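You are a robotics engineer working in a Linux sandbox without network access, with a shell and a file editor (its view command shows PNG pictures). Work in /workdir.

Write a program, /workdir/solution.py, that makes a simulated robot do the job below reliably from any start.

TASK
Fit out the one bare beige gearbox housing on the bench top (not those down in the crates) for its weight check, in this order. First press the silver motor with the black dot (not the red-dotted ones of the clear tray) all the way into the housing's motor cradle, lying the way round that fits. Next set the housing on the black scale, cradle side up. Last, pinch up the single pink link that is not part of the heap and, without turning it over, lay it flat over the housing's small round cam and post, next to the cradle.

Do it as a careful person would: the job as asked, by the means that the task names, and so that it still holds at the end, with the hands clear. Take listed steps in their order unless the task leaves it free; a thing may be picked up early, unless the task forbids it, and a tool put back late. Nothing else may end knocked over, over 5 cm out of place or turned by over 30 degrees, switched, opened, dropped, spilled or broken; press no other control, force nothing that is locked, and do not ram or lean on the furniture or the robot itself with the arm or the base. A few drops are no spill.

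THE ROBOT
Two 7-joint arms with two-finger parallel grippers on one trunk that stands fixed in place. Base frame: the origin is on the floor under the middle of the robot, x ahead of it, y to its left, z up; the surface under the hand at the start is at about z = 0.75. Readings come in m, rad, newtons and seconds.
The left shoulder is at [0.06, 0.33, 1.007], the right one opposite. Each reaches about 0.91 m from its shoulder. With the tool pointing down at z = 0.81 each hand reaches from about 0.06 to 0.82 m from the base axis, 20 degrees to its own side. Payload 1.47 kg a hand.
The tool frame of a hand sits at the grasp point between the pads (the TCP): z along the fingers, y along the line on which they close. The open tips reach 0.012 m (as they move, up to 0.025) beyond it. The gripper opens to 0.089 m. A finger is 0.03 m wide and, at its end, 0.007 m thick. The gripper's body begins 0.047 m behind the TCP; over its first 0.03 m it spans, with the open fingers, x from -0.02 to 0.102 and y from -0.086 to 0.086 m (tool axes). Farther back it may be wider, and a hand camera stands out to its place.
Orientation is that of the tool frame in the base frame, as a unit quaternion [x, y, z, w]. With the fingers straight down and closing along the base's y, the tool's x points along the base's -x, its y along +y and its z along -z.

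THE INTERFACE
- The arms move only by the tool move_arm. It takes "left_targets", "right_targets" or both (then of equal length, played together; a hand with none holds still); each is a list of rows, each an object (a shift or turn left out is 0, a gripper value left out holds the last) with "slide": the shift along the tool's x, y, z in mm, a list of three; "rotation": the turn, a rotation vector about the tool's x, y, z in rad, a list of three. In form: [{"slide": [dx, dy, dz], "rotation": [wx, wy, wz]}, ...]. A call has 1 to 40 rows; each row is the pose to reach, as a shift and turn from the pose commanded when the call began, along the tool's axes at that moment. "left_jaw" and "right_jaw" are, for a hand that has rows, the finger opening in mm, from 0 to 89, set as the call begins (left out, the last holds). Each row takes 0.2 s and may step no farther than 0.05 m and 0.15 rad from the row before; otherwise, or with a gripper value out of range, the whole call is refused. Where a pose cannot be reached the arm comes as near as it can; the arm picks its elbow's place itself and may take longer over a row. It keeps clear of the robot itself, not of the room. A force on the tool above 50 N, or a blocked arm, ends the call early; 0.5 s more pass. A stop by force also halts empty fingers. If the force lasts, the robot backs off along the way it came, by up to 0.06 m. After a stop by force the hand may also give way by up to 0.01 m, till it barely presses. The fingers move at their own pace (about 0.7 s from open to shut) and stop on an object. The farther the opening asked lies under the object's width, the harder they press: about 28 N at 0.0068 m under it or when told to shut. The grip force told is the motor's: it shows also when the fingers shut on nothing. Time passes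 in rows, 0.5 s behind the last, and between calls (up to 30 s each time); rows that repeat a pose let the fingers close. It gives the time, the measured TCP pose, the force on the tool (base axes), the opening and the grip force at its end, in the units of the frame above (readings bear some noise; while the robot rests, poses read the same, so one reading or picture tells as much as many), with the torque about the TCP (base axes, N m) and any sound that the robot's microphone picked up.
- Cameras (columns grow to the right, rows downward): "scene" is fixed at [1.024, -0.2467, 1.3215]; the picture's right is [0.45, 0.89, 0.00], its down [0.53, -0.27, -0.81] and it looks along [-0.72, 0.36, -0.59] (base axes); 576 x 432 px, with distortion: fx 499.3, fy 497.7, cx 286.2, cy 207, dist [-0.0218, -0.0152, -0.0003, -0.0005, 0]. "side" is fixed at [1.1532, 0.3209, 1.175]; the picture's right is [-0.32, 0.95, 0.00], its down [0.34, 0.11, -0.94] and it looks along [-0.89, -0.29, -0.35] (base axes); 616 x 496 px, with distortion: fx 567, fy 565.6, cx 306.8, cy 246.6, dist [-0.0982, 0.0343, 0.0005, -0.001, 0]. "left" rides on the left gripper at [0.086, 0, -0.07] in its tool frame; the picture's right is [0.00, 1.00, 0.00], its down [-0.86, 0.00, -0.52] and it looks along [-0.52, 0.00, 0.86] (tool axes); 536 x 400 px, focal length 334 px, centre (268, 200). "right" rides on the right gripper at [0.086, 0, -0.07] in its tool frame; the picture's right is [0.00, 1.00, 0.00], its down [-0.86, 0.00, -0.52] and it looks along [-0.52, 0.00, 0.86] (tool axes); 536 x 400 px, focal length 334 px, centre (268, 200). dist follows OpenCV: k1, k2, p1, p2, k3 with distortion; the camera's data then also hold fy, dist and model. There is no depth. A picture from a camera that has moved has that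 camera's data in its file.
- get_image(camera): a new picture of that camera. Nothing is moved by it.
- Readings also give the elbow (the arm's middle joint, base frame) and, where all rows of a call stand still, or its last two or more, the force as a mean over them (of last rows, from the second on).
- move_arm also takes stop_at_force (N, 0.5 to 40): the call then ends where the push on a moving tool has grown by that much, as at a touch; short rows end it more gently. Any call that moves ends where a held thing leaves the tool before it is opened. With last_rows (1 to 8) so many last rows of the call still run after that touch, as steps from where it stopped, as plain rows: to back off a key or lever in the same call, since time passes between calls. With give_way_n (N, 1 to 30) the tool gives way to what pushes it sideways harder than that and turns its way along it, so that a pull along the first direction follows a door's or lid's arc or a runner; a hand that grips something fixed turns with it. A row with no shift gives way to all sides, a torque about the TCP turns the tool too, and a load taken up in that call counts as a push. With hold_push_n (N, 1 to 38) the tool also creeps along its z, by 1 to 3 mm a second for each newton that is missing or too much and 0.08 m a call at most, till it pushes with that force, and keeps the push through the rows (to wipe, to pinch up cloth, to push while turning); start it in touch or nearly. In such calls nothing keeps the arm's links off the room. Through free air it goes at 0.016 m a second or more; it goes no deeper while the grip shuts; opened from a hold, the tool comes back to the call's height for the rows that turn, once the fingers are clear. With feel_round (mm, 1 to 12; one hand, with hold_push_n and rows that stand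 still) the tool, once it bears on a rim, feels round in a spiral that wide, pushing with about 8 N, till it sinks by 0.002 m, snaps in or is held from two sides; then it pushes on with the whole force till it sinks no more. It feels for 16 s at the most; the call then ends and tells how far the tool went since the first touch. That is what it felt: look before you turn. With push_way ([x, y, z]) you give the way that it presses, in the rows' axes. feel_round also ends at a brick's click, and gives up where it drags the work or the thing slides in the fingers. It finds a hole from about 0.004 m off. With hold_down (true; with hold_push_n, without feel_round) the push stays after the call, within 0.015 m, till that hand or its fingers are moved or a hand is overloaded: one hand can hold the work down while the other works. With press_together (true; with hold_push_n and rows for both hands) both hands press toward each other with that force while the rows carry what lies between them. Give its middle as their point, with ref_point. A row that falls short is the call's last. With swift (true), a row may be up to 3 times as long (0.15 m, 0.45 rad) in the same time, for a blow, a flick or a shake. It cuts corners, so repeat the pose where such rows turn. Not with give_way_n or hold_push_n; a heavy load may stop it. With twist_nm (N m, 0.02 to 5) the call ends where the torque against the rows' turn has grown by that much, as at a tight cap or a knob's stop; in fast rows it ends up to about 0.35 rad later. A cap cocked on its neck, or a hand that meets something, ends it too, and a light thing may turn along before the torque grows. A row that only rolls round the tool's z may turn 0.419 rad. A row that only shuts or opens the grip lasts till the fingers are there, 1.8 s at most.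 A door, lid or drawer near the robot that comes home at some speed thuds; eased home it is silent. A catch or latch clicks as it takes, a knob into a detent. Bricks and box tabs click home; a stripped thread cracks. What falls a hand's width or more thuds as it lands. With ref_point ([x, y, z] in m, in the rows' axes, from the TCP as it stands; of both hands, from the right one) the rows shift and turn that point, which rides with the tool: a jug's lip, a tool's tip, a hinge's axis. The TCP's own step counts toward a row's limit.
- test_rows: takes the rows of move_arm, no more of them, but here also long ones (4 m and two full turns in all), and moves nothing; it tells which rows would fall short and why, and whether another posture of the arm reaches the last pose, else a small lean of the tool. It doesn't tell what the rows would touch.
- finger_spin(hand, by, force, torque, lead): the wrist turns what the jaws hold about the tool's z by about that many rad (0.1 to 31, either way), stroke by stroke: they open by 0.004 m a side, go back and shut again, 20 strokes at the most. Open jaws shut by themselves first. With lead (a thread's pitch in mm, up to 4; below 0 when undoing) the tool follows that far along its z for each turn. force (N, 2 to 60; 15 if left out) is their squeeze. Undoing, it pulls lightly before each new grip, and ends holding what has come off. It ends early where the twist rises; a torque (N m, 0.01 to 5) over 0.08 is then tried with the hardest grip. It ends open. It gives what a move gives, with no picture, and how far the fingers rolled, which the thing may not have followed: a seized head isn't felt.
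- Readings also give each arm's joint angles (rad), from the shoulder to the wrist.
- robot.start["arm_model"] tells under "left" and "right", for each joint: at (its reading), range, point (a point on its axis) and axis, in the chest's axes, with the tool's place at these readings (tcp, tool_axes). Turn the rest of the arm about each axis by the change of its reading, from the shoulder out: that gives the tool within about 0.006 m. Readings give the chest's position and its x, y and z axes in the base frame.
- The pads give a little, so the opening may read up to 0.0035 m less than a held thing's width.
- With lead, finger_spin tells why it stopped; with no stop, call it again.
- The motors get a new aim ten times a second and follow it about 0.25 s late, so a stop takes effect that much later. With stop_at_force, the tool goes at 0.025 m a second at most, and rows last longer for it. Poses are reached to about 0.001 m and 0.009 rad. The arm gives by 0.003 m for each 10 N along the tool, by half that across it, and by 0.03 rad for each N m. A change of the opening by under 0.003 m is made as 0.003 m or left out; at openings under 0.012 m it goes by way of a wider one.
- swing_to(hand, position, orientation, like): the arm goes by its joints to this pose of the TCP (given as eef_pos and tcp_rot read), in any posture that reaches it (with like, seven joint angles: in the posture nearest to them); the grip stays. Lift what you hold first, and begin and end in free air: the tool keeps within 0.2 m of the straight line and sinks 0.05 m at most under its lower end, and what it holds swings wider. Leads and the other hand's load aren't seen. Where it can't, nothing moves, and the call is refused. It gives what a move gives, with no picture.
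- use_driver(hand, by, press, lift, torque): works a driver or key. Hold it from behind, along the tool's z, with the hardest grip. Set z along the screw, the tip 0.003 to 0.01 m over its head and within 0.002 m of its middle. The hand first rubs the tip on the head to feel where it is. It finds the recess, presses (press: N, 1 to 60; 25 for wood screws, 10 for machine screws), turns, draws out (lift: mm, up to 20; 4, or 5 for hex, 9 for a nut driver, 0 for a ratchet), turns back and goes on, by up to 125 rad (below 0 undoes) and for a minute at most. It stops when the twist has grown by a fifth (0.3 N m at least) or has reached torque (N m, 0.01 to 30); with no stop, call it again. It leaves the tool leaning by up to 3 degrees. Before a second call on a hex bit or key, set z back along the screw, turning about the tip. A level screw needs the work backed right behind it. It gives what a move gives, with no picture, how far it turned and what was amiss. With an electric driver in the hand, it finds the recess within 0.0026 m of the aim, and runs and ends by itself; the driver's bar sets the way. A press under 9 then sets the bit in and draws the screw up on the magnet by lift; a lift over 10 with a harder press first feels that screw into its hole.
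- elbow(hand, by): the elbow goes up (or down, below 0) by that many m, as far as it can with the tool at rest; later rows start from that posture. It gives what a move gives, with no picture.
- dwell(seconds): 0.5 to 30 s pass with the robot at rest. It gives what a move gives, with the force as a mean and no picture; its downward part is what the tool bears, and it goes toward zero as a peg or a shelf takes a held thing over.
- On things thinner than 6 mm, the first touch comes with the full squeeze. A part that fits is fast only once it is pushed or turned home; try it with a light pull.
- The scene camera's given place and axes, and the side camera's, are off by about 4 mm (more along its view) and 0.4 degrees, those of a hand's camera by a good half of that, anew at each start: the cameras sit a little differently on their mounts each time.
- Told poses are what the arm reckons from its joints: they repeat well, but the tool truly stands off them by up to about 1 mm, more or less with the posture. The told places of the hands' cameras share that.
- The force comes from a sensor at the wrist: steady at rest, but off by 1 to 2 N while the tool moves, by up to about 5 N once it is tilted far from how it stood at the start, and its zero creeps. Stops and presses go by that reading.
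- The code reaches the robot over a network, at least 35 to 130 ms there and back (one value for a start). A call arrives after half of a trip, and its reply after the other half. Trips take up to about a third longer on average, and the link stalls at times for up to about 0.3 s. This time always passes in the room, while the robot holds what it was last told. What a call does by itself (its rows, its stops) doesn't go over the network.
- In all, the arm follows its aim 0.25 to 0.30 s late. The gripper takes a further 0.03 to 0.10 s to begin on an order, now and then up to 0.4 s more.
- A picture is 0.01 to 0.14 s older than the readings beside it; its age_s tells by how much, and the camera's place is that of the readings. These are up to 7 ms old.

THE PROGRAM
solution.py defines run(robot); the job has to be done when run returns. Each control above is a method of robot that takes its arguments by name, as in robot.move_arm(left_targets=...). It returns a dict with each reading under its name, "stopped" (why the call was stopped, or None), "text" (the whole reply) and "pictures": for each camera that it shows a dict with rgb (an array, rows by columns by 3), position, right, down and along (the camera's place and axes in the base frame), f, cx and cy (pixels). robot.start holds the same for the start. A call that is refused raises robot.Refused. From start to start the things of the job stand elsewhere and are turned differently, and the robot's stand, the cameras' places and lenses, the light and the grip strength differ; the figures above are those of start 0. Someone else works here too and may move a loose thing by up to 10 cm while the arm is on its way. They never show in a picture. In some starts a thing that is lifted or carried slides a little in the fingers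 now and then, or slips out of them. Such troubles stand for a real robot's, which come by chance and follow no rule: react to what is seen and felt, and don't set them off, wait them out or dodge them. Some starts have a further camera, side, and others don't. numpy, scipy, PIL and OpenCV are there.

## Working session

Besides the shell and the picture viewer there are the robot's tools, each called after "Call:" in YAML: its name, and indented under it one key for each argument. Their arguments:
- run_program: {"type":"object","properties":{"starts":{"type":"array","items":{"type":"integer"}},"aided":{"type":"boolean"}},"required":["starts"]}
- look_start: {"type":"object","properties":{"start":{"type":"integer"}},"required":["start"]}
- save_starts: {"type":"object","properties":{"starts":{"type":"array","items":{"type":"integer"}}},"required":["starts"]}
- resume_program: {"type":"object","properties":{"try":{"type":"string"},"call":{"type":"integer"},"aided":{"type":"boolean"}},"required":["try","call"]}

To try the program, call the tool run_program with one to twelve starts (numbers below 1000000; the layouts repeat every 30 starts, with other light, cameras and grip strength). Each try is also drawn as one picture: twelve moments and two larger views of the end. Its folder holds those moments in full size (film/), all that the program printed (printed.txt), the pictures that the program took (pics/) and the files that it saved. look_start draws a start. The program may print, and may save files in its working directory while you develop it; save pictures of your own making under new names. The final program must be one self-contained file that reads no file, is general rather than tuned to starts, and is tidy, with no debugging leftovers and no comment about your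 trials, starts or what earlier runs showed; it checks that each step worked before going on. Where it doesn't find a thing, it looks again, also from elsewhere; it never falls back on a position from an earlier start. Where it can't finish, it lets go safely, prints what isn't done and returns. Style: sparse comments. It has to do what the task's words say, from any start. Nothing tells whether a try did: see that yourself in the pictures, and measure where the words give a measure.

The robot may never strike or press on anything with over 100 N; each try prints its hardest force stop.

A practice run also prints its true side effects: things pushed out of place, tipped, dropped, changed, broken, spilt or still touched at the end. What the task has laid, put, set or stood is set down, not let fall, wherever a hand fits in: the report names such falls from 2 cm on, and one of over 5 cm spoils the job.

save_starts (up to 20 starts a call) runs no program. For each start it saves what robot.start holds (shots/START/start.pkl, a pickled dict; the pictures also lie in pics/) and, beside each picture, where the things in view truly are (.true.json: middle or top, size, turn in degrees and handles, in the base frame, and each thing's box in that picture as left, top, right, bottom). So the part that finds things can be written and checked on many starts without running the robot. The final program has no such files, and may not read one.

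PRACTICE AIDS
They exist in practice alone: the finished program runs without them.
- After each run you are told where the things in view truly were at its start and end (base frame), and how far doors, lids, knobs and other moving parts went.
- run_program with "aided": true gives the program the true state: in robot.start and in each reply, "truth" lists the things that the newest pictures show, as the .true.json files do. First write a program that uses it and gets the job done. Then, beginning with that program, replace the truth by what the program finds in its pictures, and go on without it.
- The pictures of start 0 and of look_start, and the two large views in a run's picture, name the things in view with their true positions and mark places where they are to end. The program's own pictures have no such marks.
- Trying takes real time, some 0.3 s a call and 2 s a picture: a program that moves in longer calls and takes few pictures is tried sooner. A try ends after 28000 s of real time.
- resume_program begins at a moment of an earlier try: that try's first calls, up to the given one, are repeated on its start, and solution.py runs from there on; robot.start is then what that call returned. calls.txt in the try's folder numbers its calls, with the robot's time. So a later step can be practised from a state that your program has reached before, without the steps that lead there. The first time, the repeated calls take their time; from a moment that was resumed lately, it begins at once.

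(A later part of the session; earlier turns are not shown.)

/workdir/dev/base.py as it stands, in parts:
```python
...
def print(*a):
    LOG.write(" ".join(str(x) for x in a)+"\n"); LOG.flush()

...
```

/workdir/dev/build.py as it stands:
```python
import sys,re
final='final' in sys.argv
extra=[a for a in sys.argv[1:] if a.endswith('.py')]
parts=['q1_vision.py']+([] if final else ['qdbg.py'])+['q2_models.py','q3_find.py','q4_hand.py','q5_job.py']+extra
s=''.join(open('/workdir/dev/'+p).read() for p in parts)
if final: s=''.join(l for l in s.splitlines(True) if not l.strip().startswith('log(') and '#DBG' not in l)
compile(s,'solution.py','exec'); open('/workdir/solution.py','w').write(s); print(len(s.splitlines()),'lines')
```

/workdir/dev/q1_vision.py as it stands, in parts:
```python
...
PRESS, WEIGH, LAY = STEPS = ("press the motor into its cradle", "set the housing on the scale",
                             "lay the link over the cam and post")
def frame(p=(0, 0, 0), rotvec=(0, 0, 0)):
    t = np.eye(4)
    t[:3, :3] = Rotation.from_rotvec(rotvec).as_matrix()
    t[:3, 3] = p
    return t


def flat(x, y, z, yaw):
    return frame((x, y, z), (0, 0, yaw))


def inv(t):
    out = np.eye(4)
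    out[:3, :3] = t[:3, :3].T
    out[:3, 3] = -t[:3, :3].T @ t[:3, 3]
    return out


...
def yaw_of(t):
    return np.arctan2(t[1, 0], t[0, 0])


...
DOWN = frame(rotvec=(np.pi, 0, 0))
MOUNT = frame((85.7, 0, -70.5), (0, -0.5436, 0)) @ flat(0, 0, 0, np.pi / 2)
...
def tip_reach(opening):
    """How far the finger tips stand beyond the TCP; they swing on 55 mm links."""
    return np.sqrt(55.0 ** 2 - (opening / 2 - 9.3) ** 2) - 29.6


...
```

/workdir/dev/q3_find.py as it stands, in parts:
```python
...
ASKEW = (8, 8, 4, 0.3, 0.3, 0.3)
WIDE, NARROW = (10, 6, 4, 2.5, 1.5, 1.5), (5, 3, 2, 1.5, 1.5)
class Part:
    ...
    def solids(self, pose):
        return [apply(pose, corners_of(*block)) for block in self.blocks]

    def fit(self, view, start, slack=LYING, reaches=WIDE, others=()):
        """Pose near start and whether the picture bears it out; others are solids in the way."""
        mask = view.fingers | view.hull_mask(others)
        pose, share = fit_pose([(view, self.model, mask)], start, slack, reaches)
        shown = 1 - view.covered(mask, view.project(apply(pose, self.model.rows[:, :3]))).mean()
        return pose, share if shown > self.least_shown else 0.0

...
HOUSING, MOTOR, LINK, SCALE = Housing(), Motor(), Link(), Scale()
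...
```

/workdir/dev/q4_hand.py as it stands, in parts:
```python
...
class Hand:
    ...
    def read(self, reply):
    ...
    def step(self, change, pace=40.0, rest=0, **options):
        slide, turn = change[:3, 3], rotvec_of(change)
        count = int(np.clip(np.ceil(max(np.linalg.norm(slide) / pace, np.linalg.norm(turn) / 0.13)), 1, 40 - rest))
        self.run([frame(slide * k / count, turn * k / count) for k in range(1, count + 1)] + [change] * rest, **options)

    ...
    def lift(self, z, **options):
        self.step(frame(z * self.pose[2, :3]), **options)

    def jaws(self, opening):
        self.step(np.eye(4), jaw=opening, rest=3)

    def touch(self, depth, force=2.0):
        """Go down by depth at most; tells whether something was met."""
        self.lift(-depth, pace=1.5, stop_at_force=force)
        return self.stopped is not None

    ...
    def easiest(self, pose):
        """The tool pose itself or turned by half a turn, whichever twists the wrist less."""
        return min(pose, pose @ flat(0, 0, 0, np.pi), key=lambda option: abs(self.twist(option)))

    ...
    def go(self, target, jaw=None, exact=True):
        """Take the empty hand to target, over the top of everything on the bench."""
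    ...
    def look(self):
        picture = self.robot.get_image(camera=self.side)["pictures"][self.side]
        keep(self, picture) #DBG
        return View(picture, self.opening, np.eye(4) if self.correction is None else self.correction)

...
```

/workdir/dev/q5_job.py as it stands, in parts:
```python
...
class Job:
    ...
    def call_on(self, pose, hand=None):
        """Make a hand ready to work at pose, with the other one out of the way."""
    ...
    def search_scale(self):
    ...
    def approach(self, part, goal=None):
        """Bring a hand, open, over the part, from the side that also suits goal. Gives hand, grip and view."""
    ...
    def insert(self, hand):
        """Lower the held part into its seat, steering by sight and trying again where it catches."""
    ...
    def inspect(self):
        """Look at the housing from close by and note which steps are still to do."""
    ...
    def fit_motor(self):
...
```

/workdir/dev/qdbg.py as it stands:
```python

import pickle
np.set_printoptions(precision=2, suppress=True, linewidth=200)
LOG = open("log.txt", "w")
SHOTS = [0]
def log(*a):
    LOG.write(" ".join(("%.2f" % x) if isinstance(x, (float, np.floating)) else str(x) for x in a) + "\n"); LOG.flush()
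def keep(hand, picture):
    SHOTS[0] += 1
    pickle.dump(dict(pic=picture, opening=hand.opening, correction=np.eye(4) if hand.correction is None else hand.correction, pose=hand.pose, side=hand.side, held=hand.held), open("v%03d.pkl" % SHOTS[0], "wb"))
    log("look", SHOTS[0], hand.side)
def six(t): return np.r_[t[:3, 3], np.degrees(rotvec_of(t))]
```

View /workdir/dev/a.png

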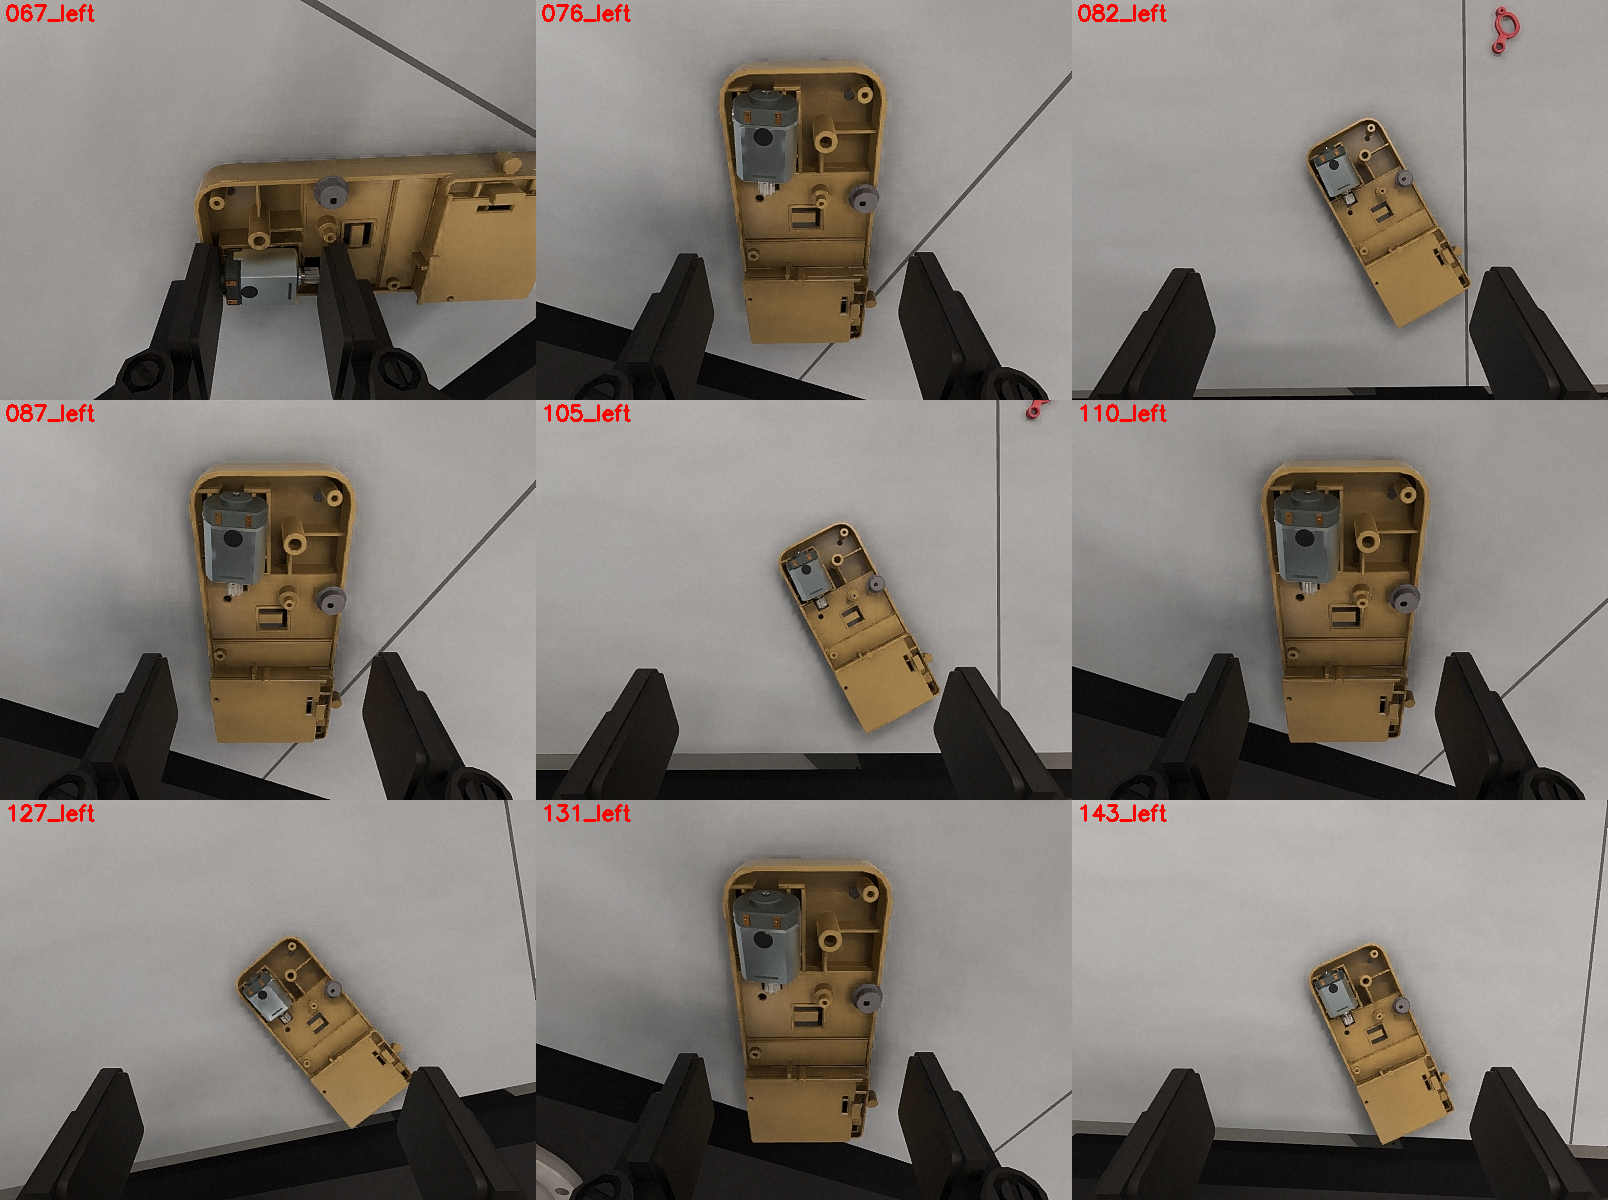

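```bash
cd /workdir/runs; grep -l "sit right" */printed.txt | tr '\n' ' '; echo; for d in 03[5679]_* 043_*; do python - "$d" <<'E'
import sys,re
d=sys.argv[1]
try: L=open(d+'/log.txt').read().splitlines()
except Exception: sys.exit()
cur=None;ins=[]
for i,l in enumerate(L):
    if l.startswith('RES picked'): cur=l.split()[2]; ins=[]
    if l.startswith('RES ins ') and cur=='motor': ins.append(l)
    if l.startswith('RES seated? motor') and ins:
        f=lambda s: re.sub(r'\s+',' ',re.sub(r'aim \[.*?\]','',s[8:]))
        print(d[4:], len(ins), '|'.join(f(s) for s in ins[-3:]), '=>', re.sub(r'\s+',' ',l[18:])); ins=[]
E
done
```

```text
042_start70/printed.txt 044_start100/printed.txt 044_start106/printed.txt 
start42 6 [-0.01 0. 9.81] turn -0.14 push -0.10 |[ 0.16 -0.13 8.52] turn -0.02 push 0.10 |[0.14 0.01 7.56] turn 0.09 push -0.10  => [ 0.01 0.01 0.95 -0.63 0.21 0.54] 0.76
start44 18 [ 0.2 -0.28 9. ] turn -0.53 push 0.00 |[ 0.12 -0.21 7.95] turn -0.45 push 0.10 |[ 0.16 -0.31 6.83] turn -0.84 push 0.00  => [ 0.01 -0.01 1.02 0.24 0.51 -0.15] 0.85
start45 10 [-0.01 -0.05 9.33] turn 0.23 push -0.20 |[ 0.02 -0.06 8.17] turn 0.22 push -0.20 |[-0.13 -0.03 7.24] turn 0.47 push -0.20  => [ 0.01 0. 0.86 0.4 0.2 -0.03] 0.98
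start46 11 [-0.27 0.03 8.81] turn -0.17 push -0.30 |[-0.37 0. 8.27] turn -0.18 push 0.30 |[-0.21 0.03 7.01] turn -0.05 push -0.10  => [ 0.02 0.01 0.9 -0.01 -0.25 -0.78] 0.99
start47 29 [-0.04 -0.13 9.04] turn 0.06 push -0.10 |[-0.04 -0.21 7.95] turn 0.09 push -0.20 |[ 0.09 -0.24 6.76] turn 0.18 push -0.20  => [ 0.03 -0.02 1.19 0.17 0.43 0.44] 0.86
start48 6 [ 0.22 -0.04 9.98] turn 0.24 push 0.00 |[ 0.29 -0.12 8.64] turn 0.15 push 0.00 |[0.21 0.1 7.61] turn 0.16 push 0.00  => [ 0.01 0. 0.85 -0.23 -0.08 -0.45] 0.90
start49 47 [ 0.05 -0.25 10.36] turn -0.03 push 0.00 |[-0.07 -0.39 9.17] turn 0.09 push -0.20 |[-0.06 -0.48 7.85] turn 0.10 push 0.00  => [ 0.01 -0. -0.1 0.82 -0.1 0.13] 0.71
start50 9 [-0.1 0.04 9.41] turn 0.42 push -0.20 |[0.08 0.05 8.67] turn 0.30 push 0.70 |[ 0.87 -0.05 7.46] turn 0.79 push -0.10  => [0.03 0. 1.15 0.41 0.38 0.15] 0.96
start52 18 [-0.07 -0.06 8.5 ] turn 0.55 push -0.20 |[0.01 0.03 8.45] turn 0.41 push -0.20 |[0.05 0.06 7.39] turn 0.56 push -0.30  => [ 0.02 0.01 0.95 4.04 0.46 -0.15] 0.63
start53 6 [-0.05 0.02 9.68] turn -0.12 push 0.40 |[-0.02 0.1 8.65] turn -0.09 push 0.20 |[0.04 0.07 7.56] turn 0.13 push 0.10  => [ 0.01 -0. 1.05 0.35 0.26 0.41] 0.89
start54 6 [-0.17 0.04 9.5 ] turn -0.19 push 0.00 |[ 0.02 -0.16 8.33] turn -0.18 push 0.20 |[-0.09 0.01 7.18] turn -0.14 push 0.30  => [ 0. 0. 1.01 0.44 0.09 -0.23] 0.86
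start55 18 [-0.2 0.07 9.29] turn 0.58 push 0.50 |[-0.15 0.04 8.33] turn 0.43 push 0.70 |[-0.2 0.08 7.25] turn 0.45 push 0.40  => [-0.01 0. 1.11 0.31 -0.14 0.34] 0.87
start56 23 [ 0.04 -0.28 7.98] turn -0.02 push 0.30 |[ 0.11 -0.33 7.98] turn -0.08 push 0.20 |[-0.08 -0.16 6.69] turn -0.10 push 0.20  => [ 0.03 -0.02 1.02 -0.37 0.09 0.88] 0.90
start57 10 [0.07 0.01 9.77] turn 0.46 push -0.20 |[0.1 0.01 8.73] turn 0.28 push 0.00 |[ 0.2 -0.04 7.65] turn 0.02 push 0.10  => [ 0.01 0. 0.79 -0.35 0.14 -0.1 ] 0.99
start58 7 [ 0.24 -0.05 9.62] turn 0.20 push 0.10 |[ 0.14 -0.04 8.53] turn 0.20 push 0.20 |[ 0.1 -0.04 7.42] turn 0.18 push 0.20  => [ 0.01 0. 0.81 -0.34 -0.17 -0.3 ] 0.81
start59 16 [0.33 0.17 8.1 ] turn -0.09 push 0.20 |[0.3 0.15 8.08] turn -0.03 push -0.30 |[0.26 0.1 7.05] turn 0.03 push 0.40  => [0.02 0. 0.97 0.31 0.11 0.03] 0.82
start60 22 [ 0.05 0.17 10.13] turn -0.16 push 0.00 |[-0.07 0.21 8.72] turn -0.21 push 0.10 |[-0.18 0.2 7.71] turn -0.03 push -0.10  => [-0.02 0. 0.9 -0.12 -0. 0.13] 0.87
start61 6 [ 0.09 0.06 10.06] turn 0.08 push 0.40 |[0.06 0.14 8.79] turn 0.16 push 0.20 |[0.01 0.2 7.65] turn 0.22 push 0.20  => [-0.03 -0. 1.11 0.12 -0.13 0.13] 0.94
start62 17 [-0. -0.24 9.15] turn 0.17 push 0.00 |[-0.13 0.07 8.18] turn 0.23 push 0.00 |[-0.13 0.12 7.07] turn 0.40 push 0.10  => [0.01 0. 1.05 0.6 0.12 0.12] 0.78
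start63 6 [ 0.22 -0.13 9.51] turn -0.10 push 0.10 |[ 0.11 -0.04 8.45] turn -0.02 push 0.00 |[ 0. -0.01 7.36] turn -0.01 push 0.40  => [ 0.02 0.01 0.92 0.06 -0.01 -0.15] 0.84
start64 6 [-0.13 -0.08 9.79] turn -0.10 push -0.10 |[-0.25 -0.08 8.76] turn -0.07 push -0.10 |[-0.21 -0.08 7.63] turn -0.33 push -0.20  => [ 0.02 -0.03 1.09 -0.01 0.59 0.49] 0.76
start66 32 [-0.07 -0.23 9.92] turn -0.10 push -0.10 |[ 0.08 -0.28 8.64] turn -0.04 push 0.10 |[ 0.1 -0.3 7.6] turn -0.08 push 0.10  => [ 0.01 -0. 0.87 0.02 0.44 0.2 ] 0.85
start67 10 [0.23 0.19 9.87] turn 0.00 push 0.10 |[0.12 0.2 8.74] turn -0.07 push 0.10 |[0.08 0.18 7.66] turn -0.13 push 0.10  => [-0. -0.01 0.91 0.54 -0.13 0.75] 0.89
start65 6 [ 0.26 -0.03 9.57] turn 0.21 push 0.30 |[ 0.27 -0.02 8.5 ] turn 0.31 push 0.00 |[ 0.2 -0.04 7.43] turn 0.25 push 0.10  => [ 0.02 0.01 1.01 0.07 -0.24 -0.09] 0.91
start66 7 [-0.23 -0.1 9.62] turn -0.29 push 0.20 |[-0.05 -0.18 8.47] turn -0.29 push 0.00 |[-0.04 -0.21 7.4 ] turn -0.43 push 0.00  => [ 0. -0.01 1.05 0.36 0.53 -0.05] 0.84
start68 24 [0.24 0.09 8.91] turn -0.53 push 0.10 |[0.19 0.15 7.9 ] turn -0.68 push 0.00 |[0.15 0.17 6.85] turn -0.01 push 0.10  => [ 0.03 0.01 0.97 -0.03 0.52 0.49] 0.85
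start69 17 [-0.23 0.04 9.69] turn 0.47 push -0.50 |[-0.26 -0.03 8.61] turn 0.31 push 0.00 |[-0.27 -0.12 7.56] turn 0.20 push -0.20  => [ 0.01 -0.01 0.8 -0.41 0.35 0.33] 0.87
start70 6 [-0.51 -0. 9.92] turn 0.19 push 0.00 |[-0.36 0.13 8.63] turn 0.28 push 0.00 |[-0.16 0.17 7.77] turn 0.37 push 0.00  => [-0. -0.01 0.89 -0.13 -0.2 0.18] 0.92
start71 6 [-0.01 -0.06 9.35] turn -0.13 push 0.30 |[-0.04 0. 8.39] turn -0.12 push 0.40 |[-0.05 -0. 7.3 ] turn -0.07 push 0.10  => [ 0.04 0.01 0.86 0.15 0.15 -0.34] 0.92
start72 8 [ 0.1 -0. 9.31] turn -0.36 push 0.00 |[ 0.16 -0.03 8.23] turn -0.35 push 0.30 |[ 0.18 -0.02 7.16] turn -0.35 push 0.20  => [ 0.02 0.01 1.02 0.49 0.1 -0.28] 0.95
start73 16 [0.23 0.05 8.17] turn 0.53 push -0.10 |[ 0.03 -0.1 8.09] turn 0.62 push -0.20 |[ 0.06 -0.08 7.15] turn 0.60 push 0.20  => [ 0.01 -0.02 1.22 -0.52 0.14 -0.03] 0.81
start74 10 [ 0.02 -0. 9.21] turn -0.57 push 0.10 |[ 0.02 -0.06 8.12] turn -0.61 push 0.10 |[ 0.02 -0.04 7.11] turn -0.72 push 0.00  => [ 0.01 -0.02 1.34 0.41 0.59 0.17] 0.90
start75 6 [-0.16 0.07 9.73] turn -0.08 push -0.20 |[-0.13 -0.09 8.67] turn -0.05 push -0.30 |[-0.29 -0.01 7.72] turn -0.06 push -0.30  => [-0.01 -0. 0.79 0.27 -0.24 0.13] 0.99
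start76 5 [0.1 0.05 9.47] turn 0.05 push 0.60 |[0.12 0.09 8.39] turn 0.11 push 0.30 |[0.01 0.01 7.23] turn -0.03 push 0.30  => [ 0.01 0.01 0.87 0.3 0.21 -0.11] 0.99
start77 5 [ 0.36 -0.13 9.51] turn 0.24 push -0.20 |[ 0.59 -0.17 8.41] turn 0.18 push -0.10 |[ 0.55 -0.17 7.42] turn 0.06 push 0.00  => [ 0.01 -0.01 0.67 0.24 0.29 0.1 ] 0.82
start78 7 [0.02 0.03 9.92] turn -0.19 push 0.20 |[ 0.16 -0.11 8.5 ] turn -0.15 push 0.20 |[0.14 0.07 7.51] turn -0.17 push 0.30  => [ 0.01 0. 1.04 0.72 0.35 -0.25] 0.87
start79 16 [-0.06 -0.27 9.57] turn 0.29 push 0.10 |[-0.12 -0.35 8.41] turn 0.21 push 0.10 |[-0.12 -0.4 7.3 ] turn 0.43 push 0.10  => [-0. -0.01 1.14 -0.48 0.55 0.14] 0.76
start80 1 [-0.81 -0.66 21.48] turn -0.56 push 0.00  => [-0.01 0.03 2.52 13.37 -5.56 1.39] 0.33
start80 7 [-0.25 0.05 9.4 ] turn 0.07 push 0.20 |[-0.19 -0.15 8.31] turn 0.12 push 0.50 |[-0.11 -0.39 7.8 ] turn -0.05 push 1.20  => [-0. -0. 1.05 0.03 -0.12 0.15] 0.99
start81 33 [-0.03 0.19 10.24] turn 0.46 push 0.20 |[-0.07 0.08 9.1 ] turn 0.45 push 0.40 |[0.09 0.12 7.86] turn 0.54 push 0.20  => [ 0.01 -0. 1.04 0.51 0.49 0.02] 0.90
start82 8 [-0.07 -0.03 9.02] turn -0.01 push 0.10 |[-0.08 -0.07 7.96] turn -0.20 push 0.10 |[ 0.04 -0.03 6.78] turn 0.08 push 0.20  => [0.02 0. 0.91 0.09 0.44 0.4 ] 0.95
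start83 37 [-0.04 0.22 9.43] turn -0.02 push 4.80 CAUGHT|[ 0.11 0.12 10.25] turn 0.05 push -0.30 |[-0.06 -0.07 11.25] turn 0.10 push 0.00  => [-0.01 -0. -4.83 11.8 -2.28 0.96] 0.21
start83 38 [0.13 0.13 9.52] turn -0.04 push -0.30 |[0.07 0.07 8.54] turn 0.01 push -0.60 |[0.13 0.12 7.42] turn -0.06 push -0.40  => [-0.01 0.01 0.87 -0.29 -0.14 0.52] 0.84
start84 6 [0.06 0.07 9.3 ] turn 0.05 push -0.10 |[0.08 0.16 8.25] turn 0.04 push -0.10 |[0.04 0.15 7.2 ] turn 0.05 push 0.10  => [ 0.01 0.01 1.04 -0.17 -0.12 -0.21] 0.90
start85 10 [ 0.07 0.05 10.13] turn 0.36 push 0.10 |[0.04 0.03 8.64] turn 0.29 push -0.20 |[0.02 0.08 7.63] turn 0.36 push -0.20  => [-0. -0. 0.83 -0.2 0.21 0.19] 0.86
start86 11 [-0.11 -0.16 9.17] turn -0.45 push 0.00 |[-0.09 -0.23 7.96] turn -0.46 push 0.00 |[-0.11 -0.14 6.96] turn -0.14 push 0.00  => [ 0.01 -0.01 1.05 0.14 0.82 0.25] 0.87
start87 5 [0.24 0.19 9.53] turn -0.10 push 0.30 |[0.1 0.19 8.5 ] turn -0.19 push 0.30 |[0.09 0.02 7.52] turn -0.22 push 0.10  => [ 0.04 0.01 0.88 -0.11 0.33 0.26] 0.98
start88 6 [ 0.11 -0.12 9.32] turn 0.27 push 0.30 |[-0.11 -0.13 8.18] turn 0.37 push 0.20 |[-0.18 -0.15 7.06] turn 0.44 push 0.30  => [-0.02 0. 0.9 0.09 -0.2 -0.21] 0.83
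start89 10 [-0.25 0.03 9.72] turn -0.00 push 0.10 |[-0.16 0.17 8.69] turn 0.03 push -0.20 |[-0.13 0.16 7.49] turn 0.05 push 0.00  => [-0.04 -0. 0.82 0.23 -0.5 0.15] 0.86
start90 14 [-0.12 0.08 9.12] turn -0.32 push -0.10 |[-0.14 0.04 8.05] turn -0.24 push 0.30 |[-0.12 0.14 6.93] turn -0.30 push 0.50  => [-0.01 0. 0.91 -0.13 0.44 0.49] 0.95
start91 10 [-0.88 0.27 9.61] turn -0.35 push -0.60 |[-0.75 0.09 8.37] turn -0.07 push -0.40 |[-0.88 0.16 7.29] turn 0.21 push -0.20  => [ 0.01 0.01 1.27 1.41 -0.08 -0.12] 0.79
start92 10 [-0.02 0.03 9.02] turn -0.20 push 0.30 |[-0.13 0.13 7.96] turn -0.08 push 0.10 |[-0.15 0.11 6.83] turn -0.16 push 0.00  => [-0. 0. 0.95 -0.44 0.02 0.48] 0.83
start93 16 [-0.11 0.06 9.22] turn 0.70 push -0.20 |[-0.15 0.04 7.95] turn 0.57 push -0.20 |[-0.29 0.05 6.72] turn 0.56 push 0.00  => [-0. 0. 1.05 0.15 -0.12 0.17] 0.74
start94 10 [ 0.1 -0.18 9.2 ] turn -0.20 push -0.40 |[ 0.11 -0.18 8.03] turn -0.09 push -0.20 |[ 0.02 -0.23 6.84] turn -0.11 push -0.20  => [ 0.03 -0.01 0.95 0.26 0.17 0.12] 0.87
start95 10 [-0.11 -0.02 9.1 ] turn 0.16 push -0.20 |[-0.12 0.04 8.01] turn 0.22 push 0.00 |[-0.1 0.05 7.01] turn 0.22 push 0.00  => [-0.01 0. 0.82 0. -0.47 0.31] 0.83
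start96 7 [-0.16 0.03 9.45] turn -0.12 push 0.10 |[-0.01 -0.05 8.26] turn -0.08 push 0.10 |[-0.1 -0.04 7.3 ] turn 0.29 push 0.20  => [ 0.02 -0.01 0.89 0.08 0.03 0.43] 0.79
start97 8 [-0.32 0.06 9.69] turn 0.19 push 0.00 |[-0.37 0.05 8.59] turn 0.17 push 0.10 |[-0.34 -0.2 7.61] turn 0.15 push -0.10  => [ 0. -0.01 0.88 0.21 0.02 -0.25] 0.91
```

```bash
cd /workdir/dev; cat x7.py; sed -n 44,70p ../runs/044_start100/calls.txt; grep -n "def run" -A22 q5_job.py
cat > x8.py <<'E'


def run(robot):
    job = Job(robot)
    job.search_scale()
    for k in range(3):
        _, _, view = job.approach(HOUSING)
        seat = job.bench.parts[HOUSING] @ MOTOR.seat
        q, t = MOTOR.fit(view, seat @ frame((0, 0, 4)), (3, 3, 4, .3, .3, .3), WIDE + NARROW)
        log("RES free fit", six(inv(seat) @ q), t)
        print("free fit", six(inv(seat) @ q), t)
        job.inspect()
        if PRESS not in job.undone:
            break
        job.motor_in = True
        job.fit_motor()
    print(job.undone, job.presses)
E
python build.py x8.py
```

```text
def fk_points(robot, hand):
    m = robot.start["arm_model"][hand.side]
    joints = [dict(point=p, axis=a, at=t) for p, a, t in zip(m["point"], m["axis"], m["at"])]
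    T = np.eye(4); pts = []
    for j, q in zip(joints, hand.joints):
        p, a = 1000 * np.array(j["point"]), np.array(j["axis"])
        pts.append(apply(T, p))
        T = T @ frame(p) @ frame(rotvec=a * (q - j["at"])) @ frame(-p)
    return np.array(pts) + 1000 * np.array(robot.start["chest position"])

def run(robot):
    job = Job(robot)
    log(str(robot.start["arm_model"]["left"])[:1500])
    for hand in job.hands:
        job.hands[hand.sign > 0].park()
        for y, off in ((0, 0), (0, 65), (0, -65), (100, 65), (100, -65), (-60, 65), (-60, -65)):
            spot = flat(440, y * hand.sign, TABLE, 0)
            upright = pointing_down(*spot[:2, 3], TABLE + 17 + 60, hand.bearing(spot) + hand.sign * np.radians(off))
            hand.go(upright @ inv(MOTOR.bite), jaw=36)
            for a, b in ((0, 1.0), (1.0, 1.2)):
                hand.run([inv(hand.pose) @ upright @ frame(rotvec=(0, tilt, 0)) @ inv(MOTOR.bite) for tilt in np.linspace(a, b, int(13 * (b - a)) + 2)])
                log("RES", hand.side, y, off, b, hand.joints, "z", (fk_points(robot, hand)[3:, 2] - 60 - TABLE).round(), hand.wound, hand.stopped)
            hand.lift(40)
44 70.2 s get_image
45 71.1 s move_arm
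46 71.2 s get_image
47 72.1 s move_arm
48 72.2 s get_image
49 73.1 s move_arm
50 73.2 s get_image
51 74.1 s move_arm
52 74.2 s get_image
53 75.0 s move_arm
54 75.1 s get_image
55 76.0 s move_arm
56 76.1 s get_image
57 77.4 s move_arm
58 79.0 s move_arm
59 80.2 s move_arm
60 81.3 s move_arm
61 84.5 s move_arm
62 85.9 s move_arm
63 86.0 s get_image
64 87.4 s move_arm
65 88.5 s move_arm
66 91.8 s move_arm
67 93.0 s move_arm
68 93.1 s get_image
69 96.4 s move_arm
70 98.2 s move_arm
492:def run(robot):
493-    job = Job(robot)
494-    try:
495-        job.work()
496-    except Exception as error:
497-        print("Giving up:", error)
498-        import traceback; traceback.print_exc() #DBG
499-        job.let_go()
500-    for hand in job.hands:
501-        if hand.pose[2, 3] < hand.SAFE:
502-            hand.lift(hand.SAFE + 40 - hand.pose[2, 3])
503-    for step in job.undone:
504-        print("Not done:", step)
1456 lines
```

Call:
resume_program:
  try: "044_start106"
  call: 73

```text
start 106: the program ran to its end; ended at 206 s after 60 calls; force stops 0; side effects: none; picture: runs/045_start106/film.png
truly, at the start (base frame, m): bare housing middle [0.318, 0.12, 0.761], turned 56.0 degrees; parts scale pan top [0.577, -0.17, 0.768], turned 90.0 degrees; crank link middle [0.395, -0.132, 0.752], turned -164.0 degrees; cam and post top [0.313, 0.141, 0.765], turned 56.0 degrees; parts scale middle [0.595, -0.17, 0.759], turned 90.0 degrees; rubber stamp middle [0.65, -0.32, 0.789], turned -180.0 degrees; parts scale tare button middle [0.681, -0.115, 0.769], slid to -0.0 (shut 0.0, open 0.002); black-dotted motor middle [0.443, -0.02, 0.757], turned 90.0 degrees; reject dish middle [0.54, 0.035, 0.762], turned 90.0 degrees; marker pen middle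 [0.61, 0.03, 0.759], turned 102.0 degrees; contact arm middle [0.806, -0.2, 0.826], turned to 100.0 degrees (shut -4.0, open 100.0); ink pad middle [0.575, -0.425, 0.758], turned 90.0 degrees; piece counter middle [0.75, -0.085, 0.759], turned 90.0 degrees; count key middle [0.768, -0.094, 0.768], slid to -0.0 (shut 0.0, open 0.002); zero key middle [0.768, -0.07, 0.768], slid to -0.0 (shut 0.0, open 0.002); toy motor middle [0.727, 0.007, 0.772], turned 92.0 degrees
truly, at the end (base frame, m): bare housing middle [0.324, 0.115, 0.761], turned 58.0 degrees; parts scale pan top [0.577, -0.17, 0.768], turned 90.0 degrees; crank link middle [0.395, -0.132, 0.752], turned -164.0 degrees; cam and post top [0.319, 0.136, 0.765], turned 58.0 degrees; black-dotted motor middle [0.286, 0.121, 0.765], turned 54.0 degrees; reject dish middle [0.54, 0.035, 0.762], turned 90.0 degrees; ink pad middle [0.575, -0.425, 0.758], turned 90.0 degrees; marker pen middle [0.61, 0.03, 0.759], turned 102.0 degrees; rubber stamp middle [0.65, -0.32, 0.789], turned -180.0 degrees; parts scale middle [0.595, -0.17, 0.759], turned 90.0 degrees
truly, parts that move: parts scale tare button slides from 0 (shut) to 2 (open) mm: -0 at the start, -0 to -0 on the way, -0 at the end; contact arm turns from -4 (shut) to 100 (open) degrees: 100 at the start, 100 to 100 on the way, 100 at the end; count key slides from 0 (shut) to 2 (open) mm: -0 at the start, -0 to -0 on the way, -0 at the end; zero key slides from 0 (shut) to 2 (open) mm: -0 at the start, -0 to -0 on the way, -0 at the end
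free fit [ 1.19 -0.25  6.61  6.02 -1.62 -4.07] 0.9593496
free fit [ 0.89 -0.2   6.66  5.28 -0.04 -4.24] 0.9756098
free fit [ 0.99 -0.41  6.66  6.95 -0.51 -4.46] 0.9512195
['press the motor into its cradle', 'set the housing on the scale', 'lay the link over the cam and post'] 3
```

Call:
resume_program:
  try: "044_start100"
  call: 60

```text
start 100: the program ran to its end; ended at 173 s after 61 calls; force stops 0; side effects: none; picture: runs/046_start100/film.png
truly, at the start (base frame, m): bare housing middle [0.314, 0.194, 0.761], turned -66.0 degrees; parts scale pan top [0.577, -0.07, 0.768], turned 90.0 degrees; crank link middle [0.439, 0.04, 0.752], turned -23.0 degrees; cam and post top [0.334, 0.187, 0.765], turned -66.0 degrees; rubber stamp middle [0.65, -0.22, 0.789], turned -180.0 degrees; parts scale middle [0.595, -0.07, 0.759], turned 90.0 degrees; parts scale tare button middle [0.681, -0.015, 0.769], slid to -0.0 (shut 0.0, open 0.002); contact arm middle [0.806, -0.1, 0.826], turned to 100.0 degrees (shut -4.0, open 100.0); ink pad middle [0.575, -0.325, 0.758], turned 90.0 degrees; reject dish middle [0.54, 0.135, 0.762], turned 90.0 degrees; marker pen middle [0.61, 0.13, 0.759], turned 102.0 degrees; piece counter middle [0.75, 0.015, 0.759], turned 90.0 degrees; count key middle [0.768, 0.006, 0.768], slid to -0.0 (shut 0.0, open 0.002); black-dotted motor middle [0.443, 0.08, 0.757], turned 90.0 degrees; zero key middle [0.768, 0.03, 0.768], slid to -0.0 (shut 0.0, open 0.002); motor tester plug middle [0.75, -0.4, 0.802], turned 90.0 degrees
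truly, at the end (base frame, m): bare housing middle [0.318, 0.11, 0.761], turned -57.0 degrees; parts scale pan top [0.577, -0.07, 0.768], turned 90.0 degrees; crank link middle [0.439, 0.04, 0.752], turned -23.0 degrees; cam and post top [0.339, 0.106, 0.765], turned -57.0 degrees; black-dotted motor middle [0.34, 0.142, 0.765], turned -61.0 degrees; reject dish middle [0.54, 0.135, 0.762], turned 90.0 degrees; marker pen middle [0.61, 0.13, 0.759], turned 102.0 degrees; parts scale middle [0.595, -0.07, 0.759], turned 90.0 degrees; ink pad middle [0.575, -0.325, 0.758], turned 90.0 degrees; parts scale tare button middle [0.681, -0.015, 0.769], slid to -0.0 (shut 0.0, open 0.002); toy motor middle [0.725, 0.156, 0.772], turned 91.0 degrees; toy motor middle [0.725, 0.182, 0.772], turned 92.0 degrees; toy motor middle [0.726, 0.132, 0.772], turned 93.0 degrees; toy motor middle [0.727, 0.107, 0.772], turned 92.0 degrees; toy motor middle [0.768, 0.158, 0.772], turned 91.0 degrees; toy motor middle [0.768, 0.183, 0.772], turned 92.0 degrees
truly, parts that move: parts scale tare button slides from 0 (shut) to 2 (open) mm: -0 at the start, -0 to -0 on the way, -0 at the end; contact arm turns from -4 (shut) to 100 (open) degrees: 100 at the start, 100 to 100 on the way, 100 at the end; count key slides from 0 (shut) to 2 (open) mm: -0 at the start, -0 to -0 on the way, -0 at the end; zero key slides from 0 (shut) to 2 (open) mm: -0 at the start, -0 to -0 on the way, -0 at the end
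free fit [ 0.51  0.02  5.13  4.29 -0.06 -4.03] 0.8757608
free fit [ 0.78  0.2   5.68  3.09 -0.48 -4.63] 0.9020279
free fit [ 0.64  0.35  5.13  5.77 -0.52 -4.48] 0.9062699
['press the motor into its cradle', 'set the housing on the scale', 'lay the link over the cam and post'] 3
```

```bash
cd /workdir/dev; cat > x8.py <<'E'


def free_fit(job):
    _, _, view = job.approach(HOUSING)
    seat = job.bench.parts[HOUSING] @ MOTOR.seat
    q, t = MOTOR.fit(view, seat @ frame((0, 0, 4)), (3, 3, 4, .3, .3, .3), WIDE + NARROW)
    print("free fit", six(inv(seat) @ q), t, six(job.bench.parts[HOUSING]))
    return inv(seat) @ q


def run(robot):
    job = Job(robot)
    job.search_scale()
    for force, turn, slide in ((10, 0.15, 0), (20, 0.15, 0), (10, 0, 3), (20, 0.3, 2)):
        rel = free_fit(job)
        if rel[2, 3] < 3:
            break
        housing = job.bench.parts[HOUSING]
        hand = job.call_on(housing)
        tips = hand.easiest(housing @ MOTOR.seat @ flat(-2, 3, 28 + tip_reach(8), 0) @ DOWN)
        hand.go(tips, jaw=8)
        hand.touch(14)
        z0 = hand.pose[2, 3]
        hand.step(np.eye(4), rest=3, hold_push_n=force)
        z1 = hand.pose[2, 3]
        s = -np.sign(yaw_of(rel))
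        hand.step(frame(-s * slide * housing[:3, 0] @ hand.pose[:3, :3], (0, 0, -s * turn)), pace=1, rest=3, hold_push_n=force)
        print(force, turn, slide, z1 - z0, hand.pose[2, 3] - z0, hand.push, hand.stopped)
        hand.lift(30, pace=10)
    free_fit(job)
E
python build.py x8.py; sed -n 138,152p ../runs/044_start106/calls.txt
```

```text
1469 lines
138 249.4 s get_image
139 250.7 s move_arm
140 250.8 s get_image
141 251.9 s move_arm
142 255.1 s move_arm
143 256.5 s move_arm
144 256.6 s get_image
145 257.4 s move_arm
146 259.7 s move_arm
147 261.5 s move_arm
148 262.9 s move_arm
149 264.0 s move_arm
150 267.2 s move_arm
151 268.6 s move_arm
152 268.6 s get_image
```

Call:
resume_program:
  try: "044_start106"
  call: 73

```text
start 106: the program ran to its end; ended at 227 s after 66 calls; force stops 0; side effects: none; picture: runs/047_start106/film.png
truly, at the start (base frame, m): bare housing middle [0.318, 0.12, 0.761], turned 56.0 degrees; parts scale pan top [0.577, -0.17, 0.768], turned 90.0 degrees; crank link middle [0.395, -0.132, 0.752], turned -164.0 degrees; cam and post top [0.313, 0.141, 0.765], turned 56.0 degrees; parts scale middle [0.595, -0.17, 0.759], turned 90.0 degrees; rubber stamp middle [0.65, -0.32, 0.789], turned -180.0 degrees; parts scale tare button middle [0.681, -0.115, 0.769], slid to -0.0 (shut 0.0, open 0.002); black-dotted motor middle [0.443, -0.02, 0.757], turned 90.0 degrees; reject dish middle [0.54, 0.035, 0.762], turned 90.0 degrees; marker pen middle [0.61, 0.03, 0.759], turned 102.0 degrees; contact arm middle [0.806, -0.2, 0.826], turned to 100.0 degrees (shut -4.0, open 100.0); ink pad middle [0.575, -0.425, 0.758], turned 90.0 degrees; piece counter middle [0.75, -0.085, 0.759], turned 90.0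 degrees; count key middle [0.768, -0.094, 0.768], slid to -0.0 (shut 0.0, open 0.002); zero key middle [0.768, -0.07, 0.768], slid to -0.0 (shut 0.0, open 0.002); toy motor middle [0.727, 0.007, 0.772], turned 92.0 degrees
truly, at the end (base frame, m): bare housing middle [0.315, 0.116, 0.761], turned 61.0 degrees; parts scale pan top [0.577, -0.17, 0.768], turned 90.0 degrees; crank link middle [0.395, -0.132, 0.752], turned -164.0 degrees; cam and post top [0.308, 0.136, 0.765], turned 61.0 degrees; black-dotted motor middle [0.276, 0.12, 0.766], turned 56.0 degrees; reject dish middle [0.54, 0.035, 0.762], turned 90.0 degrees; marker pen middle [0.61, 0.03, 0.759], turned 102.0 degrees; ink pad middle [0.575, -0.425, 0.758], turned 90.0 degrees; rubber stamp middle [0.65, -0.32, 0.789], turned -180.0 degrees; parts scale middle [0.595, -0.17, 0.759], turned 90.0 degrees; toy motor middle [0.725, 0.056, 0.772], turned 91.0 degrees; toy motor middle [0.726, 0.032, 0.772], turned 93.0 degrees; toy motor middle [0.727, 0.007, 0.772], turned 92.0 degrees; parts scale tare button middle [0.681, -0.115, 0.769], slid to -0.0 (shut 0.0, open 0.002)
truly, parts that move: parts scale tare button slides from 0 (shut) to 2 (open) mm: -0 at the start, -0 to -0 on the way, -0 at the end; contact arm turns from -4 (shut) to 100 (open) degrees: 100 at the start, 100 to 100 on the way, 100 at the end; count key slides from 0 (shut) to 2 (open) mm: -0 at the start, -0 to -0 on the way, -0 at the end; zero key slides from 0 (shut) to 2 (open) mm: -0 at the start, -0 to -0 on the way, -0 at the end
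free fit [ 1.    0.01  6.45  6.26 -1.03 -4.03] 0.9756098 [317.54 119.19 748.89   0.07   0.05  57.26]
10 0.15 0 -0.2999999999999545 -0.599999999999909 8.4 None
free fit [ 0.74  0.46  6.43  4.27  0.37 -5.24] 0.9756098 [318.07 118.71 749.01   0.04   0.01  58.26]
20 0.15 0 0.0 -0.20000000000015916 20.5 None
free fit [ 0.63  0.06  6.67  4.46  0.99 -5.09] 0.98373985 [318.59 118.15 748.82   0.04   0.03  58.53]
10 0 3 -0.20000000000004547 0.0 9.1 None
free fit [ 0.74  0.25  6.54  4.42  0.24 -5.17] 0.9918699 [317.97 115.05 748.74   0.02   0.02  58.61]
20 0.3 2 -0.3000000000000682 -0.900000000000091 21.3 None
free fit [ 0.63  0.42  6.5   4.33  1.05 -5.31] 0.98373985 [315.49 115.1  749.08   0.04   0.03  61.22]
```

Call:
resume_program:
  try: "044_start100"
  call: 60

```text
start 100: the program ran to its end; ended at 191 s after 67 calls; force stops 0; side effects: none; picture: runs/048_start100/film.png
truly, at the start (base frame, m): bare housing middle [0.314, 0.194, 0.761], turned -66.0 degrees; parts scale pan top [0.577, -0.07, 0.768], turned 90.0 degrees; crank link middle [0.439, 0.04, 0.752], turned -23.0 degrees; cam and post top [0.334, 0.187, 0.765], turned -66.0 degrees; rubber stamp middle [0.65, -0.22, 0.789], turned -180.0 degrees; parts scale middle [0.595, -0.07, 0.759], turned 90.0 degrees; parts scale tare button middle [0.681, -0.015, 0.769], slid to -0.0 (shut 0.0, open 0.002); contact arm middle [0.806, -0.1, 0.826], turned to 100.0 degrees (shut -4.0, open 100.0); ink pad middle [0.575, -0.325, 0.758], turned 90.0 degrees; reject dish middle [0.54, 0.135, 0.762], turned 90.0 degrees; marker pen middle [0.61, 0.13, 0.759], turned 102.0 degrees; piece counter middle [0.75, 0.015, 0.759], turned 90.0 degrees; count key middle [0.768, 0.006, 0.768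], slid to -0.0 (shut 0.0, open 0.002); black-dotted motor middle [0.443, 0.08, 0.757], turned 90.0 degrees; zero key middle [0.768, 0.03, 0.768], slid to -0.0 (shut 0.0, open 0.002); motor tester plug middle [0.75, -0.4, 0.802], turned 90.0 degrees
truly, at the end (base frame, m): bare housing middle [0.317, 0.117, 0.761], turned -59.0 degrees; parts scale pan top [0.577, -0.07, 0.768], turned 90.0 degrees; crank link middle [0.439, 0.04, 0.752], turned -23.0 degrees; cam and post top [0.338, 0.112, 0.765], turned -59.0 degrees; black-dotted motor middle [0.34, 0.148, 0.766], turned -64.0 degrees; reject dish middle [0.54, 0.135, 0.762], turned 90.0 degrees; marker pen middle [0.61, 0.13, 0.759], turned 102.0 degrees; ink pad middle [0.575, -0.325, 0.758], turned 90.0 degrees; parts scale middle [0.595, -0.07, 0.759], turned 90.0 degrees; parts scale tare button middle [0.681, -0.015, 0.769], slid to -0.0 (shut 0.0, open 0.002); toy motor middle [0.726, 0.132, 0.772], turned 93.0 degrees; toy motor middle [0.727, 0.107, 0.772], turned 92.0 degrees; toy motor middle [0.725, 0.156, 0.772], turned 91.0 degrees; toy motor middle [0.725, 0.182, 0.772], turned 92.0 degrees; rubber stamp middle [0.65, -0.22, 0.789], turned -180.0 degrees; motor tester plug middle [0.75, -0.4, 0.802], turned 90.0 degrees
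truly, parts that move: parts scale tare button slides from 0 (shut) to 2 (open) mm: -0 at the start, -0 to -0 on the way, -0 at the end; contact arm turns from -4 (shut) to 100 (open) degrees: 100 at the start, 100 to 100 on the way, 100 at the end; count key slides from 0 (shut) to 2 (open) mm: -0 at the start, -0 to -0 on the way, -0 at the end; zero key slides from 0 (shut) to 2 (open) mm: -0 at the start, -0 to -0 on the way, -0 at the end
free fit [ 0.83  0.38  5.73  4.69 -0.97 -4.06] 0.9007104 [321.26 115.81 749.28  -0.11   0.04 -61.53]
10 0.15 0 -0.4999999999998863 -0.7999999999999545 8.8 None
free fit [ 0.98  0.36  5.8   3.52 -1.15 -4.86] 0.93075 [322.2  114.97 749.33  -0.12   0.03 -60.73]
20 0.15 0 -1.0 -1.3000000000000682 19.6 None
free fit [ 0.53  0.16  5.5   3.05  0.05 -5.12] 0.907056 [320.02 113.75 749.38  -0.11   0.02 -59.67]
10 0 3 -0.20000000000015916 -0.3000000000000682 10.4 None
free fit [ 0.44  0.27  5.71  2.62  0.54 -5.22] 0.897884 [318.19 115.93 749.27  -0.12   0.02 -59.39]
20 0.3 2 -1.3000000000000682 -1.2000000000000455 22.2 None
free fit [ 0.57  0.33  5.68  3.49  0.19 -4.98] 0.92461133 [316.46 115.45 749.3   -0.11   0.02 -58.66]
```

```bash
cd /workdir/dev; cat > x9.py <<'E'


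def free_fit(job):
    _, _, view = job.approach(HOUSING)
    seat = job.bench.parts[HOUSING] @ MOTOR.seat
    q, t = max((MOTOR.fit(view, seat @ frame((0, 0, z)), (3, 3, 4, .3, .3, .3), WIDE + NARROW) for z in (1, 5)), key=lambda e: e[1])
    print("free fit", six(inv(seat) @ q), t, six(job.bench.parts[HOUSING]))
    return inv(seat) @ q


def run(robot):
    job = Job(robot)
    hand = min(job.hands, key=lambda h: h.opening)
    c = {"right": [-2.43, -0.45, -1.96, -0.1, 0.01, 0.12], "left": [-0.12, 0.85, -4.23, 0.17, 0.13, -0.17]}[hand.side]
    hand.correction = inv(MOUNT) @ inv(frame(c[:3], np.radians(c[3:]))) @ MOUNT
    view = hand.look()
    m, s = max((MOTOR.fit(view, view.tool @ inv(g), (3, 3, 1, .002, .002, .2), (6, 4, 2.5, 1.5, 1.5)) for g in (MOTOR.grip, MOTOR.grip @ flat(0, 0, 0, np.pi))), key=lambda e: e[1])
    hand.part, hand.held = MOTOR, inv(view.tool) @ m
    job.bench.parts[HOUSING] = m @ frame((0, 0, -7.5)) @ inv(MOTOR.seat)
    def show(tag):
        view = hand.look()
        pose = view.tool @ hand.held
        h, t = HOUSING.fit(view, job.bench.parts[HOUSING], ASKEW, others=MOTOR.solids(pose))
        job.bench.parts[HOUSING] = h
        print(tag, six(inv(h @ MOTOR.seat) @ pose), six(h), round(t, 2), hand.push)
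    show("now")
    if MODE == "back":
        for k in range(4):
            hand.lift(1)
            show("lifted")
        job.insert(hand)
        show("inserted")
        hand.touch(3)
        show("touched")
    hand.jaws(MOTOR.width + 5.5)
    hand.part = None
    hand.lift(20, pace=10)
    free_fit(job)
MODE = "back"
E
python build.py x9.py
```

```text
1478 lines
```

Call:
resume_program:
  try: "044_start106"
  call: 68

```text
start 106: the program ran to its end; ended at 150 s after 42 calls; force stops 0; side effects: none; picture: runs/049_start106/film.png
truly, at the start (base frame, m): bare housing middle [0.318, 0.12, 0.761], turned 56.0 degrees; parts scale pan top [0.577, -0.17, 0.768], turned 90.0 degrees; crank link middle [0.395, -0.132, 0.752], turned -164.0 degrees; cam and post top [0.313, 0.141, 0.765], turned 56.0 degrees; parts scale middle [0.595, -0.17, 0.759], turned 90.0 degrees; rubber stamp middle [0.65, -0.32, 0.789], turned -180.0 degrees; parts scale tare button middle [0.681, -0.115, 0.769], slid to -0.0 (shut 0.0, open 0.002); black-dotted motor middle [0.443, -0.02, 0.757], turned 90.0 degrees; reject dish middle [0.54, 0.035, 0.762], turned 90.0 degrees; marker pen middle [0.61, 0.03, 0.759], turned 102.0 degrees; contact arm middle [0.806, -0.2, 0.826], turned to 100.0 degrees (shut -4.0, open 100.0); ink pad middle [0.575, -0.425, 0.758], turned 90.0 degrees; piece counter middle [0.75, -0.085, 0.759], turned 90.0 degrees; count key middle [0.768, -0.094, 0.768], slid to -0.0 (shut 0.0, open 0.002); zero key middle [0.768, -0.07, 0.768], slid to -0.0 (shut 0.0, open 0.002); toy motor middle [0.727, 0.007, 0.772], turned 92.0 degrees
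truly, at the end (base frame, m): bare housing middle [0.317, 0.119, 0.761], turned 57.0 degrees; parts scale pan top [0.577, -0.17, 0.768], turned 90.0 degrees; crank link middle [0.395, -0.132, 0.752], turned -164.0 degrees; cam and post top [0.312, 0.14, 0.765], turned 57.0 degrees; black-dotted motor middle [0.279, 0.126, 0.761], turned 57.0 degrees; reject dish middle [0.54, 0.035, 0.762], turned 90.0 degrees; marker pen middle [0.61, 0.03, 0.759], turned 102.0 degrees; ink pad middle [0.575, -0.425, 0.758], turned 90.0 degrees; rubber stamp middle [0.65, -0.32, 0.789], turned -180.0 degrees; parts scale middle [0.595, -0.17, 0.759], turned 90.0 degrees; toy motor middle [0.725, 0.056, 0.772], turned 91.0 degrees; toy motor middle [0.726, 0.032, 0.772], turned 93.0 degrees; toy motor middle [0.727, 0.007, 0.772], turned 92.0 degrees; parts scale tare button middle [0.681, -0.115, 0.769], slid to -0.0 (shut 0.0, open 0.002); motor tester plug middle [0.75, -0.5, 0.802], turned 90.0 degrees
truly, parts that move: parts scale tare button slides from 0 (shut) to 2 (open) mm: -0 at the start, -0 to -0 on the way, -0 at the end; contact arm turns from -4 (shut) to 100 (open) degrees: 100 at the start, 100 to 100 on the way, 100 at the end; count key slides from 0 (shut) to 2 (open) mm: -0 at the start, -0 to -0 on the way, -0 at the end; zero key slides from 0 (shut) to 2 (open) mm: -0 at the start, -0 to -0 on the way, -0 at the end
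now [ 1.42  0.01  7.52  0.55 -0.11 -1.61] [318.3  119.87 751.92  -0.11   0.24  56.43] 0.78 -0.5
lifted [ 1.25  0.01  8.94  0.48  0.05 -1.38] [318.52 119.86 751.83   0.07   0.08  56.21] 0.77 -0.5
lifted [ 1.44  0.03  9.99  0.32 -0.22 -1.4 ] [318.24 119.91 751.89   0.08   0.38  56.25] 0.83 -0.4
lifted [ 1.54  0.12 11.11  0.38 -0.17 -1.45] [318.06 120.11 751.62   0.06   0.32  56.3 ] 0.76 -0.3
lifted [ 1.61  0.15 12.25  0.54 -0.06 -1.46] [318.31 119.96 751.79  -0.04   0.13  56.31] 0.78 -0.3
inserted [-0.24 -0.11  7.2  -0.3  -1.08  0.1 ] [318.44 120.03 751.85   0.06   0.18  56.2 ] 0.8 -0.1
touched [-0.3  -0.02  6.74 -0.29 -0.95  0.03] [318.48 120.1  751.84   0.12   0.05  56.26] 0.79 0.0
free fit [ 0.37 -1.59  2.2  -0.14 -0.19  0.48] 0.9739687 [317.68 118.82 748.87   0.1    0.03  56.29]
```

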